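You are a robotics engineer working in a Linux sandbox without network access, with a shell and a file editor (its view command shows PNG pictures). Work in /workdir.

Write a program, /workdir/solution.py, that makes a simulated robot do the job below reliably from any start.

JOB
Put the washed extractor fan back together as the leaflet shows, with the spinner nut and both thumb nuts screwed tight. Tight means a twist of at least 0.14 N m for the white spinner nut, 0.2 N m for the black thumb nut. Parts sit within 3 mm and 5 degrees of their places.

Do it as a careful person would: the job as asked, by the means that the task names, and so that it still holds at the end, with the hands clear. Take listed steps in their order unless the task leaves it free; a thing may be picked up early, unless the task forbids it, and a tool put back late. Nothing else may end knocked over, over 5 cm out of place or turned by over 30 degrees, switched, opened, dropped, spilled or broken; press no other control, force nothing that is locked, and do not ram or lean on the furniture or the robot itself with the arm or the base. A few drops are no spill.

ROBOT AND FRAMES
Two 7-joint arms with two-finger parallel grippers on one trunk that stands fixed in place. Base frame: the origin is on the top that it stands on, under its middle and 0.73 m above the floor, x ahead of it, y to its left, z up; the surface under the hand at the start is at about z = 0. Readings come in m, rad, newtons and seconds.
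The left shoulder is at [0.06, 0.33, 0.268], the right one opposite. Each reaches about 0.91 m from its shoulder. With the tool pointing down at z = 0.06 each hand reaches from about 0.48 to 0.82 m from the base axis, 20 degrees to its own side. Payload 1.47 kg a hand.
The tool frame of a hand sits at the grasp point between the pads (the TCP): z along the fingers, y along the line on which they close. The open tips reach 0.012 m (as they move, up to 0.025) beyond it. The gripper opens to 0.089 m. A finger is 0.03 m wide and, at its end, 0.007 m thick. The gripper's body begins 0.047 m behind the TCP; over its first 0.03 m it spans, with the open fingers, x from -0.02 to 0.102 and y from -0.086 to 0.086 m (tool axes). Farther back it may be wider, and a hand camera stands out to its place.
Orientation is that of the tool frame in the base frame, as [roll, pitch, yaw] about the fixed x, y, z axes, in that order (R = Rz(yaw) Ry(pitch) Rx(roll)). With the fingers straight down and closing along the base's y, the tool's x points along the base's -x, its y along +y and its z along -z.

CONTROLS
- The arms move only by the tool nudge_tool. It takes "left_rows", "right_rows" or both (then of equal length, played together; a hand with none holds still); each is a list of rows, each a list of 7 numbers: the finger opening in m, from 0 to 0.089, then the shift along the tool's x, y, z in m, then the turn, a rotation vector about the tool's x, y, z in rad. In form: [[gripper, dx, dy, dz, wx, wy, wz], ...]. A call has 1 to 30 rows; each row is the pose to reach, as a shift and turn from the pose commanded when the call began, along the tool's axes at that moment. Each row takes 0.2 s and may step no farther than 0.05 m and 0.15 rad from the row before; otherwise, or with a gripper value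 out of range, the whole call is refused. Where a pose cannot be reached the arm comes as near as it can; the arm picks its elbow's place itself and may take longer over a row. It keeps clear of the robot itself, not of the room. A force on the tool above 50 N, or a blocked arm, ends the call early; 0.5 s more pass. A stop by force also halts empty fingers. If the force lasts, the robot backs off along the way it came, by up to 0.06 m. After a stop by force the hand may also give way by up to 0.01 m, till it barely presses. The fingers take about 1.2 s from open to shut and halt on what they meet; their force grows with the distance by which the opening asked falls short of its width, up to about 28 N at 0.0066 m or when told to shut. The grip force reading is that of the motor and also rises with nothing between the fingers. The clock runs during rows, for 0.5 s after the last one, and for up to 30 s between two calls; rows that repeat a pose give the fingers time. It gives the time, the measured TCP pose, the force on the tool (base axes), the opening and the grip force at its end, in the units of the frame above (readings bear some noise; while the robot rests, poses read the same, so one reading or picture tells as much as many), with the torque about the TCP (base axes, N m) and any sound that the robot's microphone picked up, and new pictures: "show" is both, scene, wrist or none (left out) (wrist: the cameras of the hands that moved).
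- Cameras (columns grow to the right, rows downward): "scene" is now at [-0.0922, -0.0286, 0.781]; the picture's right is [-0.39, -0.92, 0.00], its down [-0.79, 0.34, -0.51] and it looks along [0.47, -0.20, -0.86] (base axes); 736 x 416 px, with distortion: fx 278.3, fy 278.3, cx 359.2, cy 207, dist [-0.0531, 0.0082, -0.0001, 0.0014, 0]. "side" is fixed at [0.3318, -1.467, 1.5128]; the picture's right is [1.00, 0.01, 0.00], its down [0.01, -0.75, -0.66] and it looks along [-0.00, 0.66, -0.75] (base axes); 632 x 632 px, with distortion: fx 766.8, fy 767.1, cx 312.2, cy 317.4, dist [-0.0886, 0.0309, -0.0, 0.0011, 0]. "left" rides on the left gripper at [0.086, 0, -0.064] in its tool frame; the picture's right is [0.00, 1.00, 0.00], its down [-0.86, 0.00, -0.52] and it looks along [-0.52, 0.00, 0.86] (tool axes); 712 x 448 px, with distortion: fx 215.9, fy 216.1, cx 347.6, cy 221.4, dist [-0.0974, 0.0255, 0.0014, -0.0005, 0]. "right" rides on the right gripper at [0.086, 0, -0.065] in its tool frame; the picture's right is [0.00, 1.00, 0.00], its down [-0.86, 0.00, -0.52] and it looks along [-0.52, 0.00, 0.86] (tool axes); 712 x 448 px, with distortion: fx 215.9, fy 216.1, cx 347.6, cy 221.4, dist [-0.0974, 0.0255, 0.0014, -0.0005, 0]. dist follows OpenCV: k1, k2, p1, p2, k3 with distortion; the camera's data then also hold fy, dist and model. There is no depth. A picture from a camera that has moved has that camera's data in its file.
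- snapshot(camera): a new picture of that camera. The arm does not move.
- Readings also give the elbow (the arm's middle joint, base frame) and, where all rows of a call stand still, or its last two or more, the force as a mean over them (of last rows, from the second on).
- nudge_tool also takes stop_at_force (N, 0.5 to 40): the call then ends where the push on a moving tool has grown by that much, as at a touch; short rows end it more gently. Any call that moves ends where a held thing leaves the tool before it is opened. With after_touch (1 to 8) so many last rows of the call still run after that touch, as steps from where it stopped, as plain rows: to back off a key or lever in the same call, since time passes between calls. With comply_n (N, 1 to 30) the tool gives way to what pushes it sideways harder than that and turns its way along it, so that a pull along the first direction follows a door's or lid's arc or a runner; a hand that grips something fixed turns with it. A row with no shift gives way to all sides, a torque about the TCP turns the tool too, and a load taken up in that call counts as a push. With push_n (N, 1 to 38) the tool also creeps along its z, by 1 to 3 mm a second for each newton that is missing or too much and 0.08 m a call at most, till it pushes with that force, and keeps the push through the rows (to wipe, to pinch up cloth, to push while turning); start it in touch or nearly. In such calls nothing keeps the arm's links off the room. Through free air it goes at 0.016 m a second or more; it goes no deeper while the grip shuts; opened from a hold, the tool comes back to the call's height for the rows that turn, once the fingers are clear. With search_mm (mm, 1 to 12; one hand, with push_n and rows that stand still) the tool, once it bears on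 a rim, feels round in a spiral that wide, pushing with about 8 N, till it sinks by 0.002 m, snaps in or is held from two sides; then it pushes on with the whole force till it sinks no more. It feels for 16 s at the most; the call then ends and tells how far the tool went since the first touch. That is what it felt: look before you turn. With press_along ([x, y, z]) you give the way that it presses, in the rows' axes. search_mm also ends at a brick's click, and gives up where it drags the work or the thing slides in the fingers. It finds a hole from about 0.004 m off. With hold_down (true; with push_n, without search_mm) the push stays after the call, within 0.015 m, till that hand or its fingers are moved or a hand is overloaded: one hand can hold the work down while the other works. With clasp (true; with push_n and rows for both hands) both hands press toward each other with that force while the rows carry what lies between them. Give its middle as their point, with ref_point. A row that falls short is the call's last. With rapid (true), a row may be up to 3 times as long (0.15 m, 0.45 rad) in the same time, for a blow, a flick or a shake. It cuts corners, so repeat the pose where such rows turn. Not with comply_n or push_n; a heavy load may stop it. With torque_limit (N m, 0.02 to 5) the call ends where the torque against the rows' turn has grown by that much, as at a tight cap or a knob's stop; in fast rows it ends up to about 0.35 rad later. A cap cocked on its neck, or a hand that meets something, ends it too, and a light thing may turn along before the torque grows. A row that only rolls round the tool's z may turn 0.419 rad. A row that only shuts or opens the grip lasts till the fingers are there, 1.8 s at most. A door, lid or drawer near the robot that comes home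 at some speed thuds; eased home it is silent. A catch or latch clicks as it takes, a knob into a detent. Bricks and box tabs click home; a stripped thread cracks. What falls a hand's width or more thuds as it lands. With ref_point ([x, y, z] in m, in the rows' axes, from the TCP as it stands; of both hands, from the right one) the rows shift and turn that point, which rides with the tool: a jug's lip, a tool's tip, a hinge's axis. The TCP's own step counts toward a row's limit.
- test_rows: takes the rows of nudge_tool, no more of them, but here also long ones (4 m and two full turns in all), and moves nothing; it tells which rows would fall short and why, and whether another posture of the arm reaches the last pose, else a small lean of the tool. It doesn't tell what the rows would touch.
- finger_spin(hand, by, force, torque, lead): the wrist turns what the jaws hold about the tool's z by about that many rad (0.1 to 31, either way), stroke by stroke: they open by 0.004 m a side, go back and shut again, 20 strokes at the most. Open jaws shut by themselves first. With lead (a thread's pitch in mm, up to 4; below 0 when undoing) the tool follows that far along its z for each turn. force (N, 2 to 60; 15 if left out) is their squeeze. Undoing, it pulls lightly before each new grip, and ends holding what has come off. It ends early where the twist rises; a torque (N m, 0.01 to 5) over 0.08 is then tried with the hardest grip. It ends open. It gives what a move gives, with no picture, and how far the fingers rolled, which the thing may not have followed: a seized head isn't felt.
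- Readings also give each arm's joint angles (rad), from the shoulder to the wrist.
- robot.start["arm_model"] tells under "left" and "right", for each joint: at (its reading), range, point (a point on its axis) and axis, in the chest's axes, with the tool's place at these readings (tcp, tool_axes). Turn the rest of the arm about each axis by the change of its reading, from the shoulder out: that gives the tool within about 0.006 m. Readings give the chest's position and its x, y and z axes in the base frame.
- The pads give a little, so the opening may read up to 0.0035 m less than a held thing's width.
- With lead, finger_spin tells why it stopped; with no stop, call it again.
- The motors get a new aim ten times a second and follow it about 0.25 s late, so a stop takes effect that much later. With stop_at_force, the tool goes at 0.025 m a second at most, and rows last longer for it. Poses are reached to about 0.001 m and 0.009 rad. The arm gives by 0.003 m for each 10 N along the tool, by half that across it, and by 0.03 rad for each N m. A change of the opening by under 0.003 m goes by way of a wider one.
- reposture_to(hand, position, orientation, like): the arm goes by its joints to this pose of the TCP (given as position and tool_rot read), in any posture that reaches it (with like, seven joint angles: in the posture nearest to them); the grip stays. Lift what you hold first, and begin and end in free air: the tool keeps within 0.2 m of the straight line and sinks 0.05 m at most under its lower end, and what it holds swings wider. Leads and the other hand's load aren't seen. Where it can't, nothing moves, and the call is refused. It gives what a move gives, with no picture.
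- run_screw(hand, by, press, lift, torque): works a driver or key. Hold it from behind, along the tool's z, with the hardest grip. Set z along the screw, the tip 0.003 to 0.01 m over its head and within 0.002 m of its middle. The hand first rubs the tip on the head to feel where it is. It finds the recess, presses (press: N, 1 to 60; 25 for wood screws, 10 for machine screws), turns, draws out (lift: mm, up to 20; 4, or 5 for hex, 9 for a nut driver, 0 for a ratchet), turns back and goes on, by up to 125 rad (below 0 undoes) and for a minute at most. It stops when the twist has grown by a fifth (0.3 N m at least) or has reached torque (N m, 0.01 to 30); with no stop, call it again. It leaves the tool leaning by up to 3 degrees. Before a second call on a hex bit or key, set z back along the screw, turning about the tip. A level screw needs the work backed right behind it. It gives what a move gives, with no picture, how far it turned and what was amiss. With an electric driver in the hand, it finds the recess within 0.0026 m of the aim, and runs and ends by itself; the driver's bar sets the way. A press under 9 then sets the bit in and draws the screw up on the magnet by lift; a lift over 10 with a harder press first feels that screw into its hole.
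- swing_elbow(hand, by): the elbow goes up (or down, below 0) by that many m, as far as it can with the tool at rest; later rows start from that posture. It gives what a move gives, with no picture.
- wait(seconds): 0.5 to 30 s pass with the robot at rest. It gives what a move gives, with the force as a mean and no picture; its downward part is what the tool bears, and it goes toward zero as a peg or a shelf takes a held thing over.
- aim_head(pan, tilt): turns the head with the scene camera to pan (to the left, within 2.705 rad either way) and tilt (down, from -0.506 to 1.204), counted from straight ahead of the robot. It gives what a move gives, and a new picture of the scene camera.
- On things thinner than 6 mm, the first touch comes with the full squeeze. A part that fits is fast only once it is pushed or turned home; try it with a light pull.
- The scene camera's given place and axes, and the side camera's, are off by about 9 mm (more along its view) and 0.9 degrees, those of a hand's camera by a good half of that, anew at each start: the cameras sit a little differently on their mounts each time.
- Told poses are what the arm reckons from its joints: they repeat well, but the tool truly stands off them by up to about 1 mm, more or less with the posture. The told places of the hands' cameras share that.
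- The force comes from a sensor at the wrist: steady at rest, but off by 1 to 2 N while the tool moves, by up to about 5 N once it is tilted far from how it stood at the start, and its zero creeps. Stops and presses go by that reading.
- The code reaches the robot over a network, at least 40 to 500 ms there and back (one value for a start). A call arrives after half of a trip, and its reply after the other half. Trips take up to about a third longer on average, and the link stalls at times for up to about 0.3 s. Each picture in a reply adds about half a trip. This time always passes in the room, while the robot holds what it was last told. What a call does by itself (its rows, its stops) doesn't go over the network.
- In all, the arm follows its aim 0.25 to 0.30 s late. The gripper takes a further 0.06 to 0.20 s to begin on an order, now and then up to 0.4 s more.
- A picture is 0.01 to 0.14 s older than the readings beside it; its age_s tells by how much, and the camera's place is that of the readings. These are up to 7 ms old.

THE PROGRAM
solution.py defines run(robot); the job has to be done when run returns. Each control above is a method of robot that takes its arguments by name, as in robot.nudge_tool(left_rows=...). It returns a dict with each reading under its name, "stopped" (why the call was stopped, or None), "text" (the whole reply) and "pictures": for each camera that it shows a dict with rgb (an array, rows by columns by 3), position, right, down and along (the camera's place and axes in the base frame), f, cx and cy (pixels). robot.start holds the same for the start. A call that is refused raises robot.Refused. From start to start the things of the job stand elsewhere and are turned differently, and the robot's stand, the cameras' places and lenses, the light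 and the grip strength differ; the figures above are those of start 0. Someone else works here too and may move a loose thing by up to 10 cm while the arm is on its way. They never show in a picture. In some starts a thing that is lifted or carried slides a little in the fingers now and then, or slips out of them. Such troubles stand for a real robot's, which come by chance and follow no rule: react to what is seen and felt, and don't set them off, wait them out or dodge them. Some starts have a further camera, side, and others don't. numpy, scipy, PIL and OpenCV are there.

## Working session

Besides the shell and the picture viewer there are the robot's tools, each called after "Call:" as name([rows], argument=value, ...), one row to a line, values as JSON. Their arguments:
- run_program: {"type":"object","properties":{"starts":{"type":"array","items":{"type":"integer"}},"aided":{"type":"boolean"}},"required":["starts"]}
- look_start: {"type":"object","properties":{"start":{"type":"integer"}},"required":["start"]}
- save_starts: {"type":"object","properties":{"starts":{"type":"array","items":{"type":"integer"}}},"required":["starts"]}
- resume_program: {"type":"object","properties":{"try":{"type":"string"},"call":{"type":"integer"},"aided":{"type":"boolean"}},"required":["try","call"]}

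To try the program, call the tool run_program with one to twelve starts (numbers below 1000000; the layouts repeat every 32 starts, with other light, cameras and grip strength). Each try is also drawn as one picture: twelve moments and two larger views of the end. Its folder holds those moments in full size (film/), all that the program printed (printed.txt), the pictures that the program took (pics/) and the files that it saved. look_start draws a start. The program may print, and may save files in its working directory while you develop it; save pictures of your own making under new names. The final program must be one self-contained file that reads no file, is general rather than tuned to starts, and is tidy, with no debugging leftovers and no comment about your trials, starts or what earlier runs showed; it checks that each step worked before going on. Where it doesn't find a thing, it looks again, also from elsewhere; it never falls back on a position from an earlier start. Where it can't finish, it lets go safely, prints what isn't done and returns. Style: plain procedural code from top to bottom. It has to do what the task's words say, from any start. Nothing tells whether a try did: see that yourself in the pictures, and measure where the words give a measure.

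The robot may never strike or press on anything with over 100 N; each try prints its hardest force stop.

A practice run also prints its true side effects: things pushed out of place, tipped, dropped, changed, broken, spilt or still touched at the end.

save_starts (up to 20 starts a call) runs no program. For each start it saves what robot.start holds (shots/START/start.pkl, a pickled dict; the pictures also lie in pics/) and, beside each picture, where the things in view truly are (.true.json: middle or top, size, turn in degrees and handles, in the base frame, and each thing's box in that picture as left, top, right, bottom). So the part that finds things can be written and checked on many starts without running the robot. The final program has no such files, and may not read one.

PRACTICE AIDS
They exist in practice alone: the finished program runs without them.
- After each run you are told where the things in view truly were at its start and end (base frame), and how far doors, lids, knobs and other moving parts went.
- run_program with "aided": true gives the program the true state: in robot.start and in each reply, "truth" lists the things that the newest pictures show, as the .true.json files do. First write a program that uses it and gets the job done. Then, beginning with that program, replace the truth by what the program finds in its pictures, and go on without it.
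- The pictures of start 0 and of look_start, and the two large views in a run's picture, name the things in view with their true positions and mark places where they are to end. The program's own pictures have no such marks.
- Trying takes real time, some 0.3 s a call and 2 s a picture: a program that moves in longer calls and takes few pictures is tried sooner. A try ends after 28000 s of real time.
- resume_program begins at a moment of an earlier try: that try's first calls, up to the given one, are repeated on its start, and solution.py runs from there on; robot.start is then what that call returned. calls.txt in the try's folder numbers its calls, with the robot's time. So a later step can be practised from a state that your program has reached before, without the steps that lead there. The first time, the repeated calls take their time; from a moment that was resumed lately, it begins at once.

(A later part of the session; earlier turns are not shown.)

```bash
cd /workdir && cat src/10_shapes.py src/20_vision.py
```

```text
"""Puts the extractor fan back together in the order of its leaflet.

Poses are 4 x 4 matrices in the base frame; lengths are in metres. The origin
of a part lies under its middle. A hand's heading is the direction of its tool
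x axis, the side on which its camera rides.
"""
from types import SimpleNamespace

import cv2
import numpy as np
from scipy.optimize import least_squares
from scipy.spatial.transform import Rotation

# ---------------------------------------------------------------- dimensions

HANDS = ("right", "left")
ARM_FOOT = {"left": np.array([0.06, 0.33]), "right": np.array([0.06, -0.33])}
SIDE = {"left": 1.0, "right": -1.0}
SHOULDER_HEIGHT = 0.268
TIP = 0.0245             # from the TCP to the tips of nearly shut fingers
WIDE_OPEN = 0.089
TRAVEL_HEIGHT = 0.175
NUT_HEADING = 0.8        # leaves the wrist room for a nut's first turn
STROKE = 2.86            # how far the wrist turns a nut at one grip

TRAY_HALF = (0.1394, 0.1794)
TRAY_FLOOR = 0.004
TRAY_TOP = 0.014
RIM_TOP = 0.084
RIM_OUTER = 0.108
RIM_INNER = 0.086
STUD_Y = 0.098
STUD_TOP = 0.114
SHAFT_TOP = 0.077
POCKET_X = -0.1328
POCKET_TOP = 0.0565
POCKET_FLOOR = 0.044
MOTOR_TOP = 0.028
COLLAR_TOP = 0.040
HUB_TOP = 0.066
PLATE_TOP = 0.005
RAIL_TOP = 0.014
SLOT_PITCH = 0.022
SLAT_TOP = 0.019
TAB_TOP = 0.009
BAR_TOP = 0.005


class Trouble(Exception):
    """A step did not work out, but may be tried again."""


class Stuck(Exception):
    """The job cannot go on."""


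# --------------------------------------------------------------------- poses

def shift(x=0.0, y=0.0, z=0.0):
    pose = np.eye(4)
    pose[:3, 3] = x, y, z
    return pose


def turn(x=0.0, y=0.0, z=0.0):
    pose = np.eye(4)
    pose[:3, :3] = Rotation.from_rotvec([x, y, z]).as_matrix()
    return pose


def upright(x, y, z, yaw=0.0):
    return shift(x, y, z) @ turn(z=yaw)


DOWN = turn(x=np.pi)


def pointing_down(x, y, z, heading):
    return upright(x, y, z, heading) @ DOWN


def yaw_of(pose):
    return np.arctan2(pose[1, 0], pose[0, 0])


def wrap(angle):
    return (angle + np.pi) % (2 * np.pi) - np.pi


def direction(angle):
    return np.array([np.cos(angle), np.sin(angle)])


def apply(pose, points):
    return np.asarray(points, float) @ pose[:3, :3].T + pose[:3, 3]


def as_step(pose):
    return np.r_[pose[:3, 3], Rotation.from_matrix(pose[:3, :3]).as_rotvec()]


def from_step(step):
    return shift(*step[:3]) @ turn(*step[3:])


def grid(xs, ys, zs):
    return np.stack(np.meshgrid(xs, ys, zs), -1).reshape(-1, 3)


def apart(a, b):
    return np.linalg.norm(a[:2, 3] - b[:2, 3])


# ------------------------------------------------------------------ outlines
# An outline has a row for each point on a level edge of a part: its place (3),
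# the direction out of the part (2), the tint that falls off that way (3; zero
# for any change), and the range of the camera's lean toward that direction
# from which the edge shows (2).

BRIGHT = (0.33, 0.33, 0.33)
BLACK = (-0.6, -0.6, 0.6)
BLUE = (-0.7, 0.2, 0.5)
ORANGE = (0.6, 0.2, -0.7)
CREAM = (1.0, 1.0, -2.0)
BROWN = (1.0, -1.0, 0.0)
ANY = (0.0, 0.0, 0.0)
ALWAYS, FROM_BEHIND, FROM_OUTSIDE = (-9.0, 9.0), (-9.0, 0.06), (0.06, 9.0)


def edge(start, end, z, count, tint=BRIGHT, leans=ALWAYS):
    """A straight edge with the part on its left."""
    start, end = np.array(start, float), np.array(end, float)
    share = ((np.arange(count) + 0.5) / count)[:, None]
    along = (end - start) / np.linalg.norm(end - start)
    return np.c_[start + share * (end - start), np.tile([z, along[1], -along[0], *tint, *leans], (count, 1))]


def placed(outline, x=0.0, y=0.0, z=0.0, yaw=0.0):
    pose = upright(x, y, z, yaw)
    return np.c_[apply(pose, outline[:, :3]), outline[:, 3:5] @ pose[:2, :2].T, outline[:, 5:]]


def repeated(outline, times):
    """An outline with its copies, evenly turned about the part's middle."""
    return np.vstack([placed(outline, yaw=2 * np.pi * k / times) for k in range(times)])


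def hollow(outline):
    return outline * np.r_[1, 1, 1, -1, -1, np.ones(5)]


def oblong(half_x, half_y, z, count_x, count_y, tint=BRIGHT, leans=ALWAYS):
    a, b = half_x - 0.002, half_y - 0.002
    return repeated(np.vstack([edge((a, half_y), (-a, half_y), z, count_x, tint, leans),
                               edge((half_x, -b), (half_x, b), z, count_y, tint, leans)]), 2)


def circle(radius, z, count, tint=BRIGHT, leans=ALWAYS):
    return repeated(np.array([[radius, 0, z, 1, 0, *tint, *leans]]), count)


def flat_slat(z, leans):
    """A slat that lies on its side, with its tabs toward -y."""
    corners = 0.001 * np.array([(-74, -0.5), (-88, -0.5), (-88, -9.5), (-74, -9.5), (74, -9.5), (88, -9.5), (88, -0.5),
                                (74, -0.5), (74, 9.5), (-74, 9.5), (-74, -0.5)])
    return np.vstack([edge(a, b, z, 16 if abs(a - b).max() > 0.1 else 2, leans=leans) for a, b in zip(corners, corners[1:])])


def black_ring(radius, hole, height):
    return np.vstack([circle(radius, height, 24, BLACK, FROM_BEHIND), circle(radius, 0.0, 24, BLACK, FROM_OUTSIDE),
                      hollow(circle(hole, height, 12))])


RIM = np.vstack([oblong(RIM_OUTER, RIM_OUTER, RIM_TOP, 24, 24), hollow(oblong(RIM_INNER, RIM_INNER, RIM_TOP, 24, 24))])
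POCKET = placed(np.vstack([oblong(0.018, 0.0442, POCKET_TOP, 4, 12), hollow(oblong(0.0153, 0.0414, POCKET_TOP, 4, 12))]),
                x=POCKET_X)
TRAY_RIM = np.vstack([oblong(*TRAY_HALF, TRAY_TOP, 20, 26, BROWN, FROM_BEHIND), oblong(*TRAY_HALF, 0, 20, 26, BROWN, FROM_OUTSIDE)])
COLLAR = black_ring(0.012, 0.0046, 0.012)
THUMB_NUT = black_ring(0.013, 0.0031, 0.015)
SPINNER = np.vstack([circle(0.016, 0.0135, 32, leans=(-0.5, 9.0)), circle(0.0147, 0.0163, 32, leans=(-9.0, -0.5)),
                     circle(0.016, 0.0, 32, ANY, (0.3, 9.0))])
BLADE = 0.001 * np.array([(17, -12), (25, -23), (35, -32), (45, -33), (56, -30), (68, -16), (73, 2), (73, 17),
                          (63, 22), (53, 19), (32, 6), (21, 3)])
BLADES = repeated(np.vstack([edge(a, b, 0.018, 1, BLUE) for a, b in zip(BLADE, BLADE[1:])]), 5)
HUB = np.vstack([circle(0.020, 0.026, 24, ANY), hollow(circle(0.00475, 0.026, 24))])
TRAP = np.vstack([oblong(0.040, 0.014, 0.030, 16, 8, ORANGE, FROM_BEHIND), oblong(0.040, 0.014, 0, 16, 8, ORANGE, FROM_OUTSIDE),
                  hollow(oblong(0.0375, 0.0115, 0.030, 6, 4, ANY))])
PANEL = np.vstack([
    repeated(np.vstack([edge((0.110, -0.11), (0.110, 0.11), PLATE_TOP, 20),
                        edge((0.088, 0.114), (-0.088, 0.114), RAIL_TOP, 16),
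                        placed(hollow(circle(0.0039, RAIL_TOP, 8)), y=STUD_Y)]), 2),
    hollow(circle(0.0785, PLATE_TOP, 40))])
BAR = np.vstack([oblong(0.090, 0.017, BAR_TOP, 24, 6)]
                + [placed(hollow(circle(0.0039, BAR_TOP, 8)), x) for x in (-0.08, 0, 0.08)])
SLAT = repeated(np.vstack([edge((0.072, 0.0019), (-0.072, 0.0019), SLAT_TOP, 24),
                           edge((0.088, -0.001), (0.088, 0.001), TAB_TOP, 3),
                           edge((0.074, -0.001), (0.074, 0.001), SLAT_TOP, 5, leans=(0.08, 9.0))]), 2)
SLAT_SIDES = np.vstack([edge((0.060, 0.002), (0.025, 0.002), SLAT_TOP, 12, CREAM),
                        edge((0.025, -0.002), (0.060, -0.002), SLAT_TOP, 12, CREAM),
                        edge((-0.04, 0.002), (-0.06, 0.002), SLAT_TOP, 4), edge((-0.06, -0.002), (-0.04, -0.002), SLAT_TOP, 4)])
FLAT_SLAT = np.vstack([flat_slat(0.004, FROM_BEHIND), flat_slat(0.0, FROM_OUTSIDE)])

FLAT = (0.01, 0.01, 0, 0, 0, 0.1)       # leeway of a fit, along and about a part's axes
RAISED = (0.01, 0.01, 0.01, 0, 0, 0.1)
FREE = (0.01, 0.01, 0.01, 0.1, 0.1, 0.1)
ROUND = (0.01, 0.01, 0.01, 0, 0, 0)


# --------------------------------------------------------------------- parts

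def make_part(name, outline, tips, width, opening, entry, **more):
    """What there is to know about a kind of part.

    The fingers close along its y axis, from opening to width, with their tips
    at tips or up to slack higher, clear of its ledge. Each of its holds is a
    slide along x and a lean about y, the first being the usual one; turns is
    how many evenly spaced holds are alike. It is first sought by its rough
    outline at the given yaws, lying at the height floor. It is looked at aside
    of its seat and meets the fan at the height entry over it; a nut takes its
    thread at the height thread.
    """
    usual = dict(hand="right", rough=outline, yaws=(0.0,), floor=0.002, leeway=ROUND, turns=24, holds=[(0.0, 0.0)],
                 slack=0.004, release=opening, weight=0.3, play=(0.003, 0.003, 0, 0, 0, 0), end=(0, 0, 0), aside=0.0,
                 ledge=0.0, thread=0.0)
    return SimpleNamespace(name=name, outline=outline, tips=tips, width=width, opening=opening, entry=entry,
                           size=abs(outline[:, :3]).max(0), **{**usual, **more})


LEANS = np.arange(0.0, 0.62, 0.075)
SMALL_HOLDS = [(slide, lean) for lean in LEANS for slide in (0.0, -0.004, 0.004, -0.008, 0.008) if lean < 0.2 or slide <= 0]
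SLAT_HOLDS = [(0.0, -lean) for lean in LEANS] + [(0.0, lean) for lean in LEANS[1:-1]] + [(-0.03, -LEANS[-1])]
PARTS = {part.name: part for part in (
    make_part("collar", COLLAR, (0, 0, 0.003), 0.0236, 0.036, 0.049, holds=SMALL_HOLDS),
    make_part("propeller", HUB, (0, 0, 0.016), 0.040, 0.050, 0.037, holds=[(0.0, lean) for lean in LEANS], ledge=0.014,
              rough=BLADES, yaws=np.arange(0, 1.25, 0.06)),
    make_part("spinner nut", SPINNER, (0, 0, 0.004), 0.0318, 0.044, 0.011, holds=SMALL_HOLDS, slack=0.006,
              thread=0.0075, spin_at=0.004, torque=0.2),
    make_part("oil trap", TRAP, (0.018, 0.01275, 0.016), 0.0025, 0.010, 0.0125, turns=2, slack=0.007, leeway=RAISED,
              holds=[(0.0, 0.2), (0.0, 0.35), (0.0, 0.0)],   # leaning gives the elbow room at the pocket
              rough=oblong(0.040, 0.014, 0.030, 14, 6, ORANGE), yaws=np.arange(0, np.pi, 0.08),
              play=(0.003, 0.003, 0.001, 0, 0.02, 0.005), end=(0.04, 0, 0), aside=-0.02),
    make_part("panel", PANEL, (0, 0.097, 0.006), 0.034, 0.046, 0.030, hand="left", turns=2, weight=1.9, leeway=FREE,
              holds=[(0.0, 0.0), (0.0, 0.2), (0.02, 0.3)], ledge=PLATE_TOP,
              rough=PANEL[::2], yaws=np.arange(0, np.pi, 0.03), floor=TRAY_FLOOR,
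              play=(0.003, 0.003, 0.003, 0.01, 0.02, 0.005), end=(0, STUD_Y, 0), aside=0.06),
    make_part("slat", SLAT, (0, 0, 0.003), 0.004, 0.0115, 0.009, turns=2, holds=SLAT_HOLDS, slack=0.007, release=0.0075,
              leeway=RAISED, rough=SLAT[::2], yaws=np.arange(0, np.pi, np.pi / 120), floor=TRAY_FLOOR, end=(0.084, 0, 0)),
    make_part("clamp bar", BAR, (-0.047, 0, 0.0065), 0.014, 0.024, 0.016, hand="left", turns=2, weight=1.2, leeway=FREE,
              holds=[(0.0, 0.0), (0.0, 0.2), (0.0, 0.35), (0.094, 0.0), (0.094, 0.2)], ledge=BAR_TOP,
              rough=BAR[::2], yaws=np.arange(0, np.pi, 0.03), floor=0.012,
              play=(0.003, 0.003, 0.003, 0, 0.02, 0.005), end=(0.08, 0, 0), aside=0.045),
    make_part("thumb nut", THUMB_NUT, (0, 0, 0.007), 0.0256, 0.038, 0.011, holds=SMALL_HOLDS,
              thread=0.0058, spin_at=0.009, torque=0.27))}
FALLEN_SLAT = make_part("slat", FLAT_SLAT, (0, 0, -0.006), 0.019, 0.028, 0.0, turns=2, slack=0.009, leeway=RAISED,
                        holds=[(slide, lean) for slide in (-0.06, -0.045, 0.045, 0.06) for lean in (0.0, -0.2, -0.4, 0.2)],
                        yaws=np.arange(0, 2 * np.pi, np.pi / 90))
PASSED_SLAT = SimpleNamespace(**{**vars(PARTS["slat"]), "hand": "left"})


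# ------------------------------------------------------------------- cameras

def make_view(picture, hand, tool, gap):
    told = np.eye(4)
    told[:3, :3] = np.array([picture["right"], picture["down"], picture["along"]]).T
    told[:3, :3] = Rotation.from_matrix(told[:3, :3]).as_matrix()
    told[:3, 3] = picture["position"]
    image = cv2.GaussianBlur(picture["rgb"].astype(np.float32), (0, 0), 0.6)
    lens = (picture["f"], picture.get("fy", picture["f"]), picture["cx"], picture["cy"],
            *picture.get("dist", np.zeros(5)))
    return {"image": image, "told": told, "lens": lens, "hand": hand, "tool": tool, "gap": gap}


MOUNT = {}   # from the told pose of a hand's camera to its true one, once that is known


def camera_of(view):
    return view["told"] @ MOUNT.get(view["hand"], np.eye(4))


def project(view, points):
    camera = camera_of(view)
    local = (points - camera[:3, 3]) @ camera[:3, :3]
    depth = np.maximum(local[..., 2], 1e-3)
    x, y = np.clip(local[..., 0] / depth, -9, 9), np.clip(local[..., 1] / depth, -9, 9)
    fx, fy, cx, cy, k1, k2, p1, p2, k3 = view["lens"]
    r = x * x + y * y
    gain = 1 + r * (k1 + r * (k2 + r * k3))
    return np.stack([fx * (x * gain + 2 * p1 * x * y + p2 * (r + 2 * x * x)) + cx,
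                     fy * (y * gain + p1 * (r + 2 * y * y) + 2 * p2 * x * y) + cy], -1)


def in_sight(view, points, margin=0.003):
    """Which points lie in the picture and are not hidden by the hand."""
    pixels = project(view, points)
    rows, columns = view["image"].shape[:2]
    seen = ((pixels > 3) & (pixels < [columns - 4, rows - 4])).all(-1)
    back = np.linalg.inv(view["tool"])
    eye = apply(back, camera_of(view)[:3, 3])
    local = apply(back, points)
    tip = TIP if view["gap"] < 0.05 else 0.018
    for x in (0.016, 0.0, -0.016):
        share = (eye[0] - x) / np.maximum(eye[0] - local[..., 0], 1e-6)
        y = abs(eye[1] + share * (local[..., 1] - eye[1])) - view["gap"] / 2
        z = eye[2] + share * (local[..., 2] - eye[2])
        thick = np.interp(z, [-0.03, -0.012, 0.008, 0.012], [0.06, 0.013, 0.013, 0.007])
        finger = (z < tip + margin) & (y > -margin) & (y < thick + margin)
        seen &= ~((share < 1) & (finger | (z < -0.03) & (y > 0) | (z < -0.06)))
    return seen


def hidden_by(part, pose, eye, points):
    """Which points a part hides from an eye."""
    back = np.linalg.inv(pose)
    eye, points = apply(back, eye), apply(back, points)
    hidden = np.zeros(len(points), bool)
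    for z in np.linspace(0, part.size[2], 4):
        share = (eye[2] - z) / (eye[2] - points[:, 2:])
        hidden |= (abs(eye + share * (points - eye))[:, :2] < part.size[:2] + 0.002).all(1) & (share[:, 0] < 1.01)
    return hidden


def sample(image, pixels):
    pixels = pixels.astype(np.float32)
    return cv2.remap(image, pixels[..., 0], pixels[..., 1], cv2.INTER_CUBIC,
                     borderMode=cv2.BORDER_REPLICATE)


def plan_view(view, middle, half, z, step):
    """The picture laid onto a level plane: its colours, what is in sight, and the places."""
    counts = np.round(np.broadcast_to(half, 2) / step)
    xs, ys = (middle[i] + step * np.arange(-counts[i], counts[i] + 1) for i in (0, 1))
    places = np.stack([*np.meshgrid(xs, ys, indexing="ij"), np.full((len(xs), len(ys)), z)], -1)
    return sample(view["image"], project(view, places)), in_sight(view, places), places


# ---------------------------------------------------------- fitting outlines

def find_edges(view, outline, pose, reach):
    """The strongest edge within reach (pixels) across each point of the outline."""
    eye = apply(np.linalg.inv(pose), camera_of(view)[:3, 3]) - outline[:, :3]
    lean = (eye[:, :2] * outline[:, 3:5]).sum(1) / np.maximum(eye[:, 2], 1e-3)
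    points = apply(pose, outline[:, :3])
    seen = in_sight(view, points) & (lean > outline[:, 8]) & (lean <= outline[:, 9])
    pixels = project(view, points)
    across = outline[:, 3:5] @ pose[:3, :2].T
    along = project(view, points + 1e-4 * np.cross(across, pose[:3, 2])) - pixels
    normals = np.c_[-along[:, 1], along[:, 0]]
    normals /= np.linalg.norm(normals, axis=1, keepdims=True) + 1e-12
    normals *= np.sign((normals * (project(view, points + 1e-4 * across) - pixels)).sum(1))[:, None]
    offsets = np.arange(-reach - 1, reach + 1.01, 0.5)
    profile = sample(view["image"], pixels[:, None] + offsets[:, None] * normals[:, None])
    drop = profile[:, :-2] - profile[:, 2:]
    strength = np.where(outline[:, 5:8].any(1)[:, None], (drop * outline[:, None, 5:8]).sum(2),
                        np.sqrt((drop ** 2).mean(2)))
    best = (strength * (1 - 0.3 * (offsets[1:-1] / reach) ** 2))[:, 1:-1].argmax(1) + 1
    before, peak, after = (strength[np.arange(len(best)), best + k] for k in (-1, 0, 1))
    between = 0.25 * (before - after) / np.minimum(before - 2 * peak + after, -1e-6)
    found = seen & (peak > 2.0 + 0.02 * profile.mean((1, 2))) & (abs(between) < 0.6)
    inside = profile[np.arange(len(best)), np.maximum(best - 1, 0)]
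    found &= (outline[:, 5:8] != ORANGE).any(1) | (inside @ ORANGE > 0.45 * inside.mean(1))
    return {"pixels": (pixels + normals * (offsets[best + 1] + between)[:, None])[found],
            "normals": normals[found], "rows": outline[found], "seen": seen.sum()}


def edge_errors(view, pose, edges, glare):
    """How far the edges lie outside the outline; glare widens bright things a little."""
    expected = project(view, apply(pose, edges["rows"][:, :3]))
    return ((edges["pixels"] - expected) * edges["normals"]).sum(1) - glare * edges["rows"][:, 5:8].sum(1)


def refine(views, outline, pose, leeway=FLAT, reaches=(5, 3, 1.5, 1.5), pivot=np.eye(4), least=0):
    """Fits an outline to the edges; leeway is the doubt along and about the pivot's axes.

    Gives the pose and the share of the outline in sight, counted as so many
    points at least, that agrees with it in the worst of the views.
    """
    leeway, unpivot = np.array(leeway, float), np.linalg.inv(pivot)
    amounts = np.zeros(7)

    def moved(values):
        return pose @ pivot @ from_step(values[:6] * leeway) @ unpivot

    def errors(values):
        return [edge_errors(view, moved(values), found, 0.4 * np.tanh(0.2 * values[6]))
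                for view, found in zip(views, edges)]

    for reach in reaches:
        edges = [find_edges(view, outline, moved(amounts), reach) for view in views]
        amounts = least_squares(lambda values: np.concatenate(errors(values) + [0.2 * values]), amounts,
                                loss="cauchy", f_scale=reach / 4, max_nfev=12).x
    shares = [(abs(error) < 0.7).sum() / max(found["seen"], 0.25 * len(outline), least)
              for error, found in zip(errors(amounts), edges)]
    return moved(amounts), min(shares)


def match(view, outline, middle, half, z, yaws, step):
    """How well an outline at height z matches the picture at each place of a grid, and at what yaw."""
    pad = int(np.linalg.norm(outline[:, :2], axis=1).max() / step) + 2
    eye = camera_of(view)[:3, 3]
    layers = []
    for level, *tint in np.unique(outline[outline[:, 5:8].any(1)][:, [2, 5, 6, 7]], axis=0):
        colours, seen, places = plan_view(view, middle, np.add(half, pad * step), z + level, step)
        colours = cv2.GaussianBlur(colours, (0, 0), 0.7)
        slope = np.stack(np.gradient(-colours @ np.float32(tint)), -1) * seen[..., None]
        slope /= np.linalg.norm(slope, axis=2, keepdims=True) + 1.0 + 0.025 * abs(colours.mean(2, keepdims=True))
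        lean = np.float32((eye[:2] - places[..., :2]) / (eye[2] - z - level))
        slope *= (np.linalg.norm(lean, axis=2) < 1.5)[..., None]
        layers.append((outline[(outline[:, [2, 5, 6, 7]] == [level, *tint]).all(1)],
                       cv2.split(cv2.GaussianBlur(slope, (0, 0), 0.6)), cv2.split(lean)))
    places = places[pad:-pad, pad:-pad, :2]
    best, best_yaw = np.full(places.shape[:2], -1.0), np.zeros(places.shape[:2])
    for yaw in yaws:
        spin = turn(z=yaw)[:2, :2].T
        score, count = np.zeros(best.shape, np.float32), 0.01
        for rows, slope, lean in layers:
            for (i, j), (a, b), (low, high) in zip(np.round(rows[:, :2] @ spin / step).astype(int) + pad,
                                                   np.float32(rows[:, 3:5] @ spin), rows[:, 8:]):
                window = np.s_[i:i + best.shape[0], j:j + best.shape[1]]
                shows = 1
                if (low, high) != ALWAYS:
                    toward = a * lean[0][window] + b * lean[1][window]
                    shows = (toward > low) & (toward <= high)
                score += shows * (a * slope[0][window] + b * slope[1][window])
                count = count + shows
        score /= count
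        best_yaw[score > best] = yaw
        best = np.maximum(best, score)
    return best, best_yaw, places


def search(views, outline, middle, half, z, yaws, step=0.002, count=1):
    """The best places for an outline: each with its score, its pose and the views that show it best."""
    scores, turns, places = zip(*(match(view, outline, middle, half, z, yaws, step) for view in views))
    scores = np.array(scores)
    ranked = np.sort(scores, axis=0)[-2:]
    total = 0.65 * ranked[-1] + 0.35 * ranked[0]
    finds = []
    for _ in range(count):
        i, j = np.unravel_index(total.argmax(), total.shape)
        order = [k for k in np.argsort(-scores[:, i, j])[:2] if scores[k, i, j] >= min(0.7 * ranked[-1, i, j], ranked[-1, i, j])]
        finds.append((total[i, j], upright(*places[0][i, j], z, turns[order[0]][i, j]), [views[k] for k in order]))
        total[np.linalg.norm(places[0] - places[0][i, j], axis=2) < 0.015] = -1
    return finds


def solve_mount(views, rim):
    """Finds how a camera sits on its mount from views of the frame's rim."""
    hand = views[0]["hand"]
    used, edges = [], []
    for view in views:
        guesses = [search([view], RIM[::2], rim[:2, 3], 0.04, z, yaw_of(rim) + np.arange(-0.06, 0.07, 0.03))[0]
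                   for z in (-0.016, -0.008, 0.0, 0.008, 0.016)]
        pose, share = refine([view], RIM, max(guesses, key=lambda guess: guess[0])[1], FREE)
        if share > 0.5:
            used.append(view)
            edges.append(find_edges(view, RIM, pose, 1.5))
    if len(used) < len(views) - 1:
        return None

    def errors(values):
        MOUNT[hand] = from_step(values[:6] * 0.01)
        pose = rim @ upright(*values[6:8] * 0.01, 0, values[8] * 0.01)
        return np.concatenate([edge_errors(view, pose, found, 0.1 * values[9])
                               for view, found in zip(used, edges)] + [0.3 * values[:6]])

    values = np.zeros(10)
    for scale in (3.0, 0.3):
        values = least_squares(errors, values, loss="soft_l1", f_scale=scale).x
    if np.median(abs(errors(values))) > 0.6:
        del MOUNT[hand]
        return None
    return rim @ upright(*values[6:8] * 0.01, 0, values[8] * 0.01)
```

```bash
cd /workdir && cat src/30_motion.py src/40_find.py
```

```text
# -------------------------------------------------------------------- motion

ARM = {hand: {} for hand in HANDS}   # the commanded pose and opening of each hand
LAST = {}                            # the newest readings
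OUT_OF_REACH = "out of reach"


def tool_of(hand):
    pose = shift(*LAST[hand + "_position"])
    pose[:3, :3] = Rotation.from_euler("xyz", LAST[hand + "_tool_rot"]).as_matrix()
    return pose


def gap_of(hand):
    return LAST[hand + "_finger_gap"]


def rows_for(hand, poses, gap):
    back = np.linalg.inv(ARM[hand]["aim"])
    return [[float(gap), *map(float, as_step(back @ pose))] for pose in poses]


def play(robot, hand, poses, gap=None, **options):
    """Takes the tool through closely spaced poses; tells why it stopped, or None."""
    arm = ARM[hand]
    if gap is not None:
        arm["gap"] = float(np.clip(gap, 0, WIDE_OPEN))
    for first in range(0, len(poses), 20):
        part = poses[first:first + 20]
        LAST.update(robot.nudge_tool(**{hand + "_rows": rows_for(hand, part, arm["gap"])}, **options))
        arm["aim"] = part[-1]
        miss = as_step(np.linalg.inv(arm["aim"]) @ tool_of(hand))
        short = np.linalg.norm(miss[:3]) > 0.004 or np.linalg.norm(miss[3:]) > 0.04
        if LAST["stopped"] or "push_n" in options:
            arm["aim"] = tool_of(hand)
            return LAST["stopped"]
        if short:
            arm["aim"] = tool_of(hand)
            return OUT_OF_REACH
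        if not options:
            arm["aim"] = arm["aim"] @ from_step(0.25 * miss)
    return None


def line(start, end, step=0.03, spin=0.12):
    whole = as_step(np.linalg.inv(start) @ end)
    count = int(max(np.linalg.norm(whole[:3]) / step, np.linalg.norm(whole[3:]) / spin)) + 1
    return [start @ from_step(whole * (k + 1) / count) for k in range(count)]


def bearing(hand, place):
    offset = place[:2] - ARM_FOOT[hand]
    return np.arctan2(offset[1], offset[0]), np.linalg.norm(offset)


def twist_of(hand, pose):
    """The heading counted from the arm's own direction; the wrist stops near +-pi."""
    return wrap(yaw_of(pose) - bearing(hand, pose[:3, 3])[0])


def swing(hand, start, end):
    """Poses from start to end that keep off the arm's foot and the wrist's stop."""
    wrist = SIDE[hand] * LAST[hand + "_joint angles"][6]
    twists = [wrist + wrap(twist_of(hand, start) - wrist), twist_of(hand, end)]
    angles, radii = np.array([bearing(hand, pose[:3, 3]) for pose in (start, end)]).T
    leans = np.array([as_step(np.linalg.inv(pointing_down(*pose[:3, 3], yaw_of(pose))) @ pose)
                      for pose in (start, end)])
    dense = []
    for share in np.linspace(0, 1, 201):
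        mix = np.array([1 - share, share])
        chord = mix @ [start[:3, 3], end[:3, 3]]
        radius = max(bearing(hand, chord)[1], min(0.28, mix @ radii))
        place = ARM_FOOT[hand] + radius * direction(mix @ angles)
        dense.append(pointing_down(*place, chord[2], mix @ (angles + twists)) @ from_step(mix @ leans))
    steps = [as_step(np.linalg.inv(a) @ b) for a, b in zip(dense, dense[1:])]
    cost = np.cumsum([0] + [max(np.linalg.norm(s[:3]) / 0.04, np.linalg.norm(s[3:]) / 0.13) for s in steps])
    marks = np.linspace(0, cost[-1], int(cost[-1]) + 2)[1:-1]
    return [dense[np.searchsorted(cost, mark)] for mark in marks] + [end]


def lifted(pose, height):
    return shift(z=max(height - pose[2, 3], 0.0)) @ pose


def way_up(hand, pose, height, step=0.03):
    """Poses from a pose straight up to a height; close to the arm's foot they bow out along the heading."""
    climb = height - pose[2, 3]
    if climb < 0.003:
        return []
    out = 1.2 * max(0.125 - bearing(hand, pose[:3, 3])[1], 0) * direction(yaw_of(pose))
    return [shift(*out * np.clip((z - 0.012) / 0.03, 0, 1), z) @ pose
            for z in np.linspace(0, climb, int(climb / step) + 2)[1:]]


def route(hand, start, end, height=TRAVEL_HEIGHT):
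    """Up to the given height, across, and down again."""
    up, down = ([pose] + way_up(hand, pose, height) for pose in (start, end))
    return up[1:] + swing(hand, up[-1], down[-1]) + down[-2::-1]


def reposture(robot, hand, pose):
    """Brings the arm into its plain posture, with the elbow up: over a pose, or else a little farther out."""
    rise(robot, hand, 0.25)
    sign, angle = -SIDE[hand], bearing(hand, pose[:3, 3])[0]
    for goal in (lifted(pose, 0.25), pointing_down(*(ARM_FOOT[hand] + 0.38 * direction(angle)), 0.28, angle)):
        like = [sign * angle, -0.2, 0.0, 2.2, 0.0, 1.0, -sign * twist_of(hand, goal)]
        try:
            LAST.update(robot.reposture_to(
                hand=hand, position=[float(v) for v in goal[:3, 3]], like=[float(v) for v in like],
                orientation=[float(v) for v in Rotation.from_matrix(goal[:3, :3]).as_euler("xyz")]))
        except robot.Refused:
            continue
        ARM[hand]["aim"] = tool_of(hand)
        dbg("  repostured", LAST[hand + "_joint angles"])
        return


def go(robot, hand, pose, gap=None, height=TRAVEL_HEIGHT):
    stop = play(robot, hand, route(hand, ARM[hand]["aim"], pose, height), gap)
    if stop == OUT_OF_REACH:
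        dbg("  go: out of reach", status(hand), LAST[hand + "_joint angles"], went()[:200])
        reposture(robot, hand, pose)
        stop = play(robot, hand, route(hand, ARM[hand]["aim"], pose, height), gap)
    if stop:
        raise Trouble(f"the {hand} hand was stopped on its way ({stop})")


def within_reach(robot, hand, pose, gap):
    """Whether the hand can go to a pose by its usual route."""
    poses = route(hand, ARM[hand]["aim"], pose)
    poses = poses[::-1][::len(poses) // 25 + 1][::-1]
    try:
        reply = robot.test_rows(**{hand + "_rows": rows_for(hand, poses, gap)})
    except robot.Refused:
        return False
    return f"{hand} hand would fall short" not in reply


def grip(robot, hand, gap):
    play(robot, hand, [ARM[hand]["aim"]], gap)


def feel_to(robot, hand, pose, force=4.0):
    """Moves straight and slowly; tells whether a touch stopped the hand."""
    return play(robot, hand, line(ARM[hand]["aim"], pose, 0.005), stop_at_force=force) is not None


def rise(robot, hand, height=TRAVEL_HEIGHT):
    return play(robot, hand, way_up(hand, ARM[hand]["aim"], height, 0.02))


def roll(robot, hand, angle, **options):
    """Rolls the tool by up to a stroke about its own axis; tells why it stopped, or None."""
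    angles = np.linspace(0, angle, int(abs(angle) / 0.41) + 2)[1:]
    return play(robot, hand, [ARM[hand]["aim"] @ turn(z=one) for one in angles], **options)


def look(robot, hand):
    picture = robot.snapshot(camera=hand)["pictures"][hand]
    return make_view(picture, hand, tool_of(hand), gap_of(hand))


def camera_over(place, height, heading):
    """The tool pose, at that height, that has the camera straight above a place."""
    return pointing_down(*(place[:2] - 0.086 * direction(heading)), height, heading)


def park(robot, hand):
    angle = 1.35 * SIDE[hand]
    rest = pointing_down(*(ARM_FOOT[hand] + 0.36 * direction(angle)), 0.28, angle)
    if apart(ARM[hand]["aim"], rest) > 0.02:
        go(robot, hand, rest, height=0.2)


# ------------------------------------------------------------ finding things

FAN = SimpleNamespace(pose=None, outline=RIM, top=RIM_TOP)   # the frame with what is mounted on it
TRAY = SimpleNamespace(pose=shift(x=9.0))                    # the tray with the rack of slats, far off till it is seen
SURVEYS = {}                             # the newest round of views of each hand
TAKEN = []                               # places from which a part was taken since then
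HINTS = {name: [] for name in PARTS}     # places where a part was last seen, but did not get from there to its seat


def survey(robot, hand, radius=0.33, offset=0.0):
    """Takes a round of pictures of the table."""
    SURVEYS[hand] = []
    TAKEN.clear()
    for angle in np.arange(-2.0, 1.6, 0.5) if hand == "right" else np.arange(1.0, -1.3, -0.55):
        place = ARM_FOOT[hand] + radius * direction(angle + offset)
        go(robot, hand, pointing_down(*place, 0.27, angle + offset + SIDE[hand] * np.pi / 2), WIDE_OPEN)
        SURVEYS[hand].append(look(robot, hand))


def spot_frame(views, known):
    """The frame's pose, turned as it is known to be or with its pocket where the pictures show it."""
    _, pose, views = search(views, RIM[::3], (0.35, 0.0), (0.25, 0.5), 0.0, np.arange(-0.8, 0.8, 0.06), 0.004)[0]
    pose, _ = refine(views[:1], RIM, pose, RAISED, (8, 5, 3, 1.5))
    quarters = [pose @ turn(z=k * np.pi / 2) for k in range(4)]
    if known is None:
        pose = max(quarters, key=lambda one: max(refine([view], POCKET, one, FLAT, (4, 2))[1] for view in views))
    else:
        pose = max(quarters, key=lambda one: one[:2, 0] @ known[:2, 0])
    return upright(*pose[:2, 3], 0, yaw_of(pose))


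def track_tray(views):
    """Finds the tray in the views: where it was, or anywhere on the right side of the table."""
    pose, share = refine(views[:1], TRAY_RIM, TRAY.pose, FLAT, (6, 3, 2, 1.5))
    if share < 0.6:
        _, pose, views = search(views, TRAY_RIM[::2], (0.3, -0.35), (0.2, 0.35), 0.0, np.arange(-0.6, 0.6, 0.05), 0.005)[0]
        pose, share = refine(views[:1], TRAY_RIM, pose, FLAT, (6, 3, 2, 1.5))
    dbg("  tray", mm(pose), round(share, 2))
    if share >= 0.6:
        TRAY.pose = pose


def floor_under(place):
    return TRAY_FLOOR * (abs(apply(np.linalg.inv(TRAY.pose), [*place[:2], 0])[:2]) < TRAY_HALF).all()


def calibrate(robot, hand):
    """Looks over the table, finds the frame and, by it, the true place of the hand's camera."""
    for radius, offset in ((0.33, 0.0), (0.30, -0.2), (0.36, -0.1)):
        survey(robot, hand, radius, offset)
        rim = spot_frame(SURVEYS[hand], FAN.pose)
        views = []
        for x, y, height, heading in ((0, -0.07, 0.19, -1.57), (0.06, -0.05, 0.15, -0.3), (0.08, 0, 0.22, 0),
                                      (0.06, 0.05, 0.15, 0.3), (0, 0.07, 0.19, 1.57)):
            go(robot, hand, camera_over(rim[:2, 3] + [x, y], height, heading), WIDE_OPEN, 0.15)
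            views.append(look(robot, hand))
        rim = solve_mount(views, rim)
        if rim is not None:
            FAN.pose = rim
            dbg("frame", hand, mm(rim), mm6(MOUNT[hand]))
            if hand == "right":
                track_tray(SURVEYS[hand])
            return
    raise Stuck(f"the {hand} hand's camera does not find the frame")


def lies_loose(pose):
    """Whether a place is clear of the frame and of the arms' feet."""
    on_frame = abs(apply(np.linalg.inv(FAN.pose), pose[:3, 3])[:2]).max() < RIM_OUTER + 0.005
    return not on_frame and min(bearing(hand, pose[:3, 3])[1] for hand in HANDS) > 0.075


def likely_places(part):
    """Where the survey shows something like the part, best first."""
    middle = (0.28, 0.36 * SIDE[part.hand])
    finds = []
    for score, pose, views in search(SURVEYS[part.hand], part.rough, middle, (0.38, 0.5), part.floor,
                                     part.yaws, 0.003, 12):
        gone = [(abs((np.linalg.inv(pose) @ place)[:2, 3]) < np.maximum(part.size[:2], 0.012)).all() for place in TAKEN]
        if lies_loose(pose) and not any(gone):
            pose, share = refine(views, part.outline, pose, RAISED, (3, 1.5, 1.5))
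            finds.append((score + 0.5 * share, pose))
    finds.sort(key=lambda find: -find[0])
    dbg("likely", part.name, [(round(s, 2), mm(p)[:2].tolist()) for s, p in finds[:4]])
    return [pose for merit, pose in finds[:4] if merit > 0.6]


def overlook(robot, hand, place):
    """A view of a place and its surroundings from above."""
    angle, radius = bearing(hand, place)
    heading = angle + SIDE[hand] * np.pi / 2
    camera = ARM_FOOT[hand] + max(radius, 0.24) * direction(angle) + 0.045 * direction(heading)
    pose = camera_over(camera, TRAVEL_HEIGHT, heading)
    if abs(LAST[hand + "_joint angles"][2]) > 0.9:
        reposture(robot, hand, pose)
    go(robot, hand, pose, WIDE_OPEN)
    view = look(robot, hand)
    if hand == "right":
        track_tray([view])
    return view


def shows_bright(view, pose):
    """Whether the top of a standing slat is clearly brighter than the picture as a whole, as a tray's rim is not."""
    top = project(view, apply(pose, grid(np.linspace(-0.06, 0.06, 13), [0], [SLAT_TOP])))
    return np.median(sample(view["image"], top[None])[..., 1]) > 1.2 * np.median(view["image"][..., 1])


def spot(view, part, hint):
    """The pose of such a part near the hint, or None."""
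    finds = []
    for score, pose, _ in search([view], part.rough, hint[:2, 3], 0.12, part.floor, part.yaws, count=8):
        if score < 0.3 or not lies_loose(pose):
            continue
        black = part.name in ("collar", "thumb nut")
        pose, share = refine([view], part.outline, pose, FLAT if black else RAISED)
        least = 0.55
        if black:
            least = max(least, refine([view], THUMB_NUT if part.name == "collar" else COLLAR, pose)[1])
        elif part.name == "slat":
            least = 0.62 if part is FALLEN_SLAT or shows_bright(view, pose) else 1.0
            least -= 0.22 * (part is FALLEN_SLAT and score > 0.7)   # it may lie aslant on the rack
            score -= 0.4 * any(abs((np.linalg.inv(place) @ pose)[1, 3]) < 0.008 for place in HINTS["slat"])
        dbg("  spot", part.name, round(score, 2), mm(pose), round(share, 2), round(least, 2), "fallen" * (part is FALLEN_SLAT))
        if share > least and abs(pose[2, 3] - part.floor) < (0.012 if part.name == "slat" else 0.025):
            finds.append((score + share - apart(pose, hint), pose))
    return max(finds, key=lambda find: find[0])[1] if finds else None


def look_over(robot, part, places):
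    """Looks at places till one shows such a part; gives the part, its pose and the view, or None."""
    for place in places:
        view = overlook(robot, part.hand, place[:3, 3])
        pose = spot(view, part, place)
        if pose is not None:
            return part, pose, view
    return None


def locate(robot, part):
    """Finds a loose part: where it was last seen, where the survey showed it, or by a new survey."""
    for fresh in (None, (0.30, -0.25), (0.38, -0.1)):
        if fresh:
            survey(robot, part.hand, *fresh)
        for kind in [part, FALLEN_SLAT] if part.name == "slat" else [part]:
            find = look_over(robot, kind, HINTS[part.name][:-3:-1])
            if not find and (fresh or kind is part):
                find = look_over(robot, kind, likely_places(kind))
            if find:
                return find
    raise Stuck(f"the {part.name} is not to be found")
```

```bash
cd /workdir && cat src/50_grasp.py
```

```text
# ------------------------------------------------------------------ grasping

FAILED = []   # tool poses at which a grasp went wrong


def finger_points(gap):
    reach = gap / 2 + np.array([0.0, 0.004, 0.008])
    return grid(np.linspace(-0.015, 0.015, 7), np.r_[reach, -reach], TIP - np.array([0.0, 0.005, 0.010, 0.015]))


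def body_points(gap):
    """Points on the hand's hull behind the finger tips."""
    return np.vstack([
        grid([-0.015, 0.015], [gap / 2 + extra, -gap / 2 - extra], [z])
        for extra, z in ((0.013, 0.017), (0.013, -0.008), (0.03, -0.02), (0.045, -0.04), (0.045, -0.06))]
        + [grid([-0.022, 0.022], np.linspace(-0.05, 0.05, 5), [-0.047, -0.075]), grid([-0.04, 0.04], [-0.03, 0, 0.03], [-0.08])])


CAMERA_POINTS = grid([0.07, 0.085, 0.102], np.linspace(-0.045, 0.045, 5), [-0.054])


def clearance(points):
    """How far points stay from the fan, the tray's rim and rack, and the foot of the head's pole."""
    boxes = [(FAN.pose, (0, 0), (RIM_OUTER, RIM_OUTER), RIM_TOP), (FAN.pose, (POCKET_X, 0), (0.018, 0.045), 0.075),
             (np.eye(4), (-0.02, 0), (0.097, 0.027), 0.105), (np.eye(4), (-0.03, 0), (0.055, 0.025), 0.5)]
    if FAN.top > RIM_TOP:
        boxes.append((FAN.pose, (0, 0), (0.114, 0.116), FAN.top))
    for side in (1, -1):
        boxes += [(FAN.pose, (0, side * STUD_Y), (0.012, 0.012), STUD_TOP),
                  (TRAY.pose, (side * (TRAY_HALF[0] - 0.003), 0), (0.003, TRAY_HALF[1]), TRAY_TOP),
                  (TRAY.pose, (0, side * (TRAY_HALF[1] - 0.003)), (TRAY_HALF[0], 0.003), TRAY_TOP),
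                  (TRAY.pose, (-0.040, -0.079 + side * 0.081), (0.082, 0.005), 0.012)]
    room = np.inf
    for pose, middle, half, top in boxes:
        local = (points - pose[:3, 3]) @ pose[:3, :3]
        outside = np.maximum(np.c_[abs(local[:, :2] - middle) - half, local[:, 2] - top], 0)
        room = min(room, np.linalg.norm(outside, axis=1).min())
    return room


def clutter_map(view, middle, z, own=0.0):
    """A function that tells how busy the picture is at given places; bare table or tray gives zero."""
    step, half = 0.002, 0.2
    colours, seen, places = plan_view(view, middle, half, z, step)
    shades = cv2.GaussianBlur(np.log(np.maximum(colours, 0) + 25), (0, 0), 0.7)
    busy = np.clip((np.hypot(*np.gradient(shades, axis=(0, 1))).max(2) - 0.035) / 0.1, 0, 1)
    busy[~seen] = 0.3
    busy[np.linalg.norm(places[..., :2] - middle, axis=2) < own] = 0
    busy = cv2.GaussianBlur(cv2.dilate(busy, np.ones((3, 3))), (0, 0), 1.0)

    def at(points):
        cells = np.clip(np.round((points[:, :2] - middle + half) / step).astype(int), 0, len(busy) - 1)
        return busy[cells[:, 0], cells[:, 1]]
    return at


def hold_of(part, slide=0.0, lean=0.0):
    """The tool's pose in the part's axes; leaning, the fingers grip with their lower corner."""
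    x, y, z = part.tips
    corner = 0.015 * np.sin(lean)
    tips = shift(x + slide - corner, y, max(z, min(z, part.ledge + 0.002) + abs(corner)))
    return tips @ turn(y=lean) @ DOWN @ shift(z=-TIP)


def elbow_room(hand, tool):
    """How much nearer the wrist could come to the shoulder before the elbow is folded up."""
    x, y, z = apply(np.linalg.inv(tool), [*ARM_FOOT[hand], SHOULDER_HEIGHT])
    return np.hypot(max(np.hypot(x, y) - 0.076, 0), z + 0.247) - 0.135


def hand_cost(hand, tool, gap, clutter):
    """How cramped a tool pose is; infinite where the hand or the arm has no room."""
    elbow = min(elbow_room(hand, tool), elbow_room(hand, shift(z=0.038) @ tool))
    if abs(twist_of(hand, tool)) > 2.8 or elbow < 0.001:
        return np.inf
    fingers, camera = apply(tool, finger_points(gap)), apply(tool, CAMERA_POINTS)
    room = min(clearance(fingers), clearance(np.vstack([apply(tool, body_points(gap)), camera])) - 0.001)
    if room < 0.0005 or camera[:, 2].min() < 0.018:
        return np.inf
    failed = sum(np.exp(-np.linalg.norm(as_step(np.linalg.inv(other) @ tool) * [50, 50, 50, 3, 3, 3])) for other in FAILED)
    return (clutter(fingers).mean() + 0.3 * clutter(fingers).max() + clutter(camera[camera[:, 2] < 0.042]).sum() / 15
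            + failed + 0.0015 / min(room, 0.02) + 15 * max(0.012 - elbow, 0)
            + 0.02 * abs(twist_of(hand, tool) - SIDE[hand]))


def first_in_reach(robot, part, options):
    """Of (cost, pose, hold) options, the cheapest that the arm reaches."""
    options = sorted((option for option in options if option[0] < np.inf), key=lambda option: option[0])
    for cost, pose, hold in options[:60]:
        if within_reach(robot, part.hand, pose @ hold, part.opening):
            dbg("  choice", round(cost, 2), mm(pose), mm6(np.linalg.inv(DOWN) @ hold), [o[0] for o in options].index(cost), "of", len(options))
            return pose, hold
    raise Trouble("no hold is within reach")


def plan_grasp(robot, part, pose, view):
    """The part's pose, turned to suit the hand, and the hold on it."""
    own = part.width / 2 + 0.005 if part.turns > 2 else 0.0 if part is FALLEN_SLAT else 0.1
    clutter = clutter_map(view, pose[:2, 3], pose[2, 3] + 0.008, own)
    options = []
    for k in range(part.turns):
        spin = turn(z=2 * np.pi * k / part.turns)
        for slide, lean in part.holds:
            hold = hold_of(part, slide, lean)
            cost = hand_cost(part.hand, pose @ spin @ hold, part.opening, clutter)
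            odd = lean - part.holds[0][1]
            cost += 8 * abs(slide) + 0.2 * (odd != 0) + 0.3 * abs(odd) + 0.1 * (odd > 0)
            options.append((cost, pose, spin @ hold) if part is FALLEN_SLAT else (cost, pose @ spin, hold))
    return first_in_reach(robot, part, options)


def holding(hand):
    return ARM[hand]["gap"] == 0 and gap_of(hand) > 0.0012 and LAST[hand + "_grip_force"] > 8


def held_part():
    return next((ARM[hand]["part"] for hand in HANDS if holding(hand)), None)


def expect_held(part):
    if not holding(part.hand):
        raise Trouble(f"the {part.name} slipped out of the fingers")


def close_on(robot, part, pose, hold):
    """Shuts the fingers on a part and notes how it lies in them; tells whether they have it."""
    hand = part.hand
    grip(robot, hand, 0.0)
    dbg("  shut", status(hand))
    slip = as_step(np.linalg.inv(tool_of(hand)) @ pose @ hold)
    ARM[hand].update(part=part, gauged=False, held=from_step(slip * [1, 0, 1, 0, 1, 0]) @ np.linalg.inv(hold))
    return holding(hand) and -min(0.005, 0.6 * part.width) < gap_of(hand) - part.width < 0.003


def take(robot, part, pose, hold):
    """Comes down on a part from just above, grips it and lifts it."""
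    hand, tool = part.hand, pose @ hold
    play(robot, hand, line(ARM[hand]["aim"], shift(z=0.032) @ tool), part.opening)
    unloaded = LAST[hand + "_ft_force"][2]
    if part.release < part.opening:   # narrow the fingers once they are astride, to pass the neighbours
        feel_to(robot, hand, shift(z=0.011) @ tool)
        grip(robot, hand, part.release)
    feel_to(robot, hand, tool)
    if tool_of(hand)[2, 3] - tool[2, 3] > part.slack:
        raise Trouble(f"the fingers did not get down beside the {part.name}")
    low = ARM[hand]["aim"]
    if close_on(robot, part, pose, hold):
        rise(robot, hand, low[2, 3] + 0.010)
        dbg("  load", round(unloaded - LAST[hand + "_ft_force"][2], 1))
        if unloaded - LAST[hand + "_ft_force"][2] < part.weight + 2.0:
            rise(robot, hand)
            return
        feel_to(robot, hand, low, 8.0)
    grip(robot, hand, part.release)
    raise Trouble(f"the fingers did not close on the {part.name} alone")


def pick(robot, part, pose, view):
    """Has a close look at a part that was seen in a view, and takes it."""
    pose, hold = plan_grasp(robot, part, pose, view)
    FAILED.append(pose @ hold)
    go(robot, part.hand, shift(z=0.038) @ pose @ hold, part.opening)
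    views = [view, look(robot, part.hand)]
    pose, share = refine(views, part.outline, pose, part.leeway, (8, 5, 3, 1.5, 1.5))
    dbg("  hover", mm(pose), round(share, 2), "truth", tr(part.name, pose))
    if share < (0.3 if part is FALLEN_SLAT else 0.4) or not -0.004 < pose[2, 3] < 0.04:
        raise Trouble(f"the {part.name} is no longer where it was")
    floor = floor_under(pose[:2, 3]) if part.hand == "right" else part.floor
    doubt = 0.003 if part.leeway == FREE or part is FALLEN_SLAT else 0.006
    if abs(floor - pose[2, 3]) < doubt and pose[2, 2] > np.cos(0.025):
        pose = refine(views, part.outline, upright(*pose[:2, 3], floor, yaw_of(pose)),
                      np.multiply(part.leeway, (1, 1, 0, 0, 0, 1)), (2, 1.5))[0]
    ARM[part.hand]["source"] = pose
    take(robot, part, pose, hold)
    FAILED.clear()
    expect_held(part)
    TAKEN.append(pose)


def badly_held(part):
    """Whether a round part is held leaning, or a slat that was taken by its edges has snapped round."""
    if part is FALLEN_SLAT:
        return gap_of(part.hand) < 0.012
    return part.turns > 2 and ARM[part.hand]["held"][2, 2] > -0.998


def bare_spot(robot, part, hold):
    """A pose for a held part on a bare spot where the hand has room."""
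    hand = part.hand
    angle, _ = bearing(hand, tool_of(hand)[:3, 3])
    spans = np.outer(np.maximum(abs(part.rough[:, :2]).max(0) + 0.01, 0.036), np.linspace(-1, 1, 11))
    options = []
    for view in SURVEYS[hand]:
        middle = camera_of(view)[:2, 3]
        clutter = clutter_map(view, middle, 0.004)
        for place in middle + grid(np.arange(-0.14, 0.15, 0.02), np.arange(-0.14, 0.15, 0.02), [0])[:, :2]:
            azimuth, radius = bearing(hand, place)
            if not 0.23 < radius < 0.45 or place[0] < 0.05:
                continue
            for yaw in (azimuth, azimuth + 1.2, azimuth - 1.2):
                pose = upright(*place, floor_under(place), yaw)
                around = apply(pose, grid(*spans, [0.0]))
                if clearance(around) > 0.008:
                    options.append((3 * clutter(around).mean() + 0.05 * abs(azimuth - angle)
                                    + hand_cost(hand, pose @ hold, part.opening, clutter), pose, hold))
    return first_in_reach(robot, part, options)[0]


def set_down(robot, hand):
    """Puts a held part back; a badly held one goes to a bare spot, a slat aslant so that it comes to lie flat."""
    part = ARM[hand]["part"]
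    hold = turn(x=0.45 * (part is FALLEN_SLAT and badly_held(part))) @ np.linalg.inv(ARM[hand]["held"])
    pose = bare_spot(robot, part, hold) if badly_held(part) else ARM[hand]["source"]
    go(robot, hand, shift(z=0.03) @ pose @ hold)
    feel_to(robot, hand, shift(z=-0.004) @ pose @ hold, 3.0)
    dbg("  set down", mm(tool_of(hand) @ ARM[hand]["held"]), status(hand))
    grip(robot, hand, min(part.release, gap_of(hand) + 0.01))
    play(robot, hand, [ARM[hand]["aim"] @ shift(z=-0.004 * k) for k in range(1, 4)])
    rise(robot, hand)
    HINTS[part.name].append(pose)


def pass_to_left(robot):
    """Hands a slat that the right hand holds by its edges to the left one, which takes it by its faces."""
    held, hold = ARM["right"]["held"], hold_of(PASSED_SLAT)
    beside_fan = FAN.pose[1, 3] - np.copysign(0.21, FAN.pose[1, 3])
    go(robot, "right", shift(0.33, beside_fan, 0.18) @ turn(x=np.pi / 4) @ np.linalg.inv(held))
    expect_held(FALLEN_SLAT)
    if badly_held(FALLEN_SLAT):
        raise Trouble("the slat has turned over in the fingers")
    pose = tool_of("right") @ held @ turn(x=-np.pi / 2) @ shift(0, -0.002, -SLAT_TOP / 2)
    go(robot, "left", pose @ hold @ shift(z=-0.06), 0.028)
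    dbg("  passing", status("left"), status("right"), look(robot, "left") and "", tr("slat", pose), mm(pose))
    passed = not feel_to(robot, "left", pose @ hold) and close_on(robot, PASSED_SLAT, pose, hold)
    ARM["left"]["source"] = upright(0.33, beside_fan, TRAY_FLOOR)
    leaving = "right" if passed else "left"
    grip(robot, leaving, 0.028)
    play(robot, leaving, line(ARM[leaving]["aim"], ARM[leaving]["aim"] @ shift(z=-0.08)))
    dbg("  passed", passed, status("left"), status("right"))
    park(robot, leaving)
    if not passed:
        raise Trouble("the left hand did not get hold of the slat")


def fetch(robot, part):
    """Finds a loose part and picks it up, with the other hand out of the way."""
    for hand in HANDS:
        if hand != part.hand or hand not in MOUNT:
            park(robot, hand)
    if part.hand not in MOUNT:
        calibrate(robot, part.hand)
    kind, pose, view = locate(robot, part)
    HINTS[part.name].append(pose)
    pick(robot, kind, pose, view)
```

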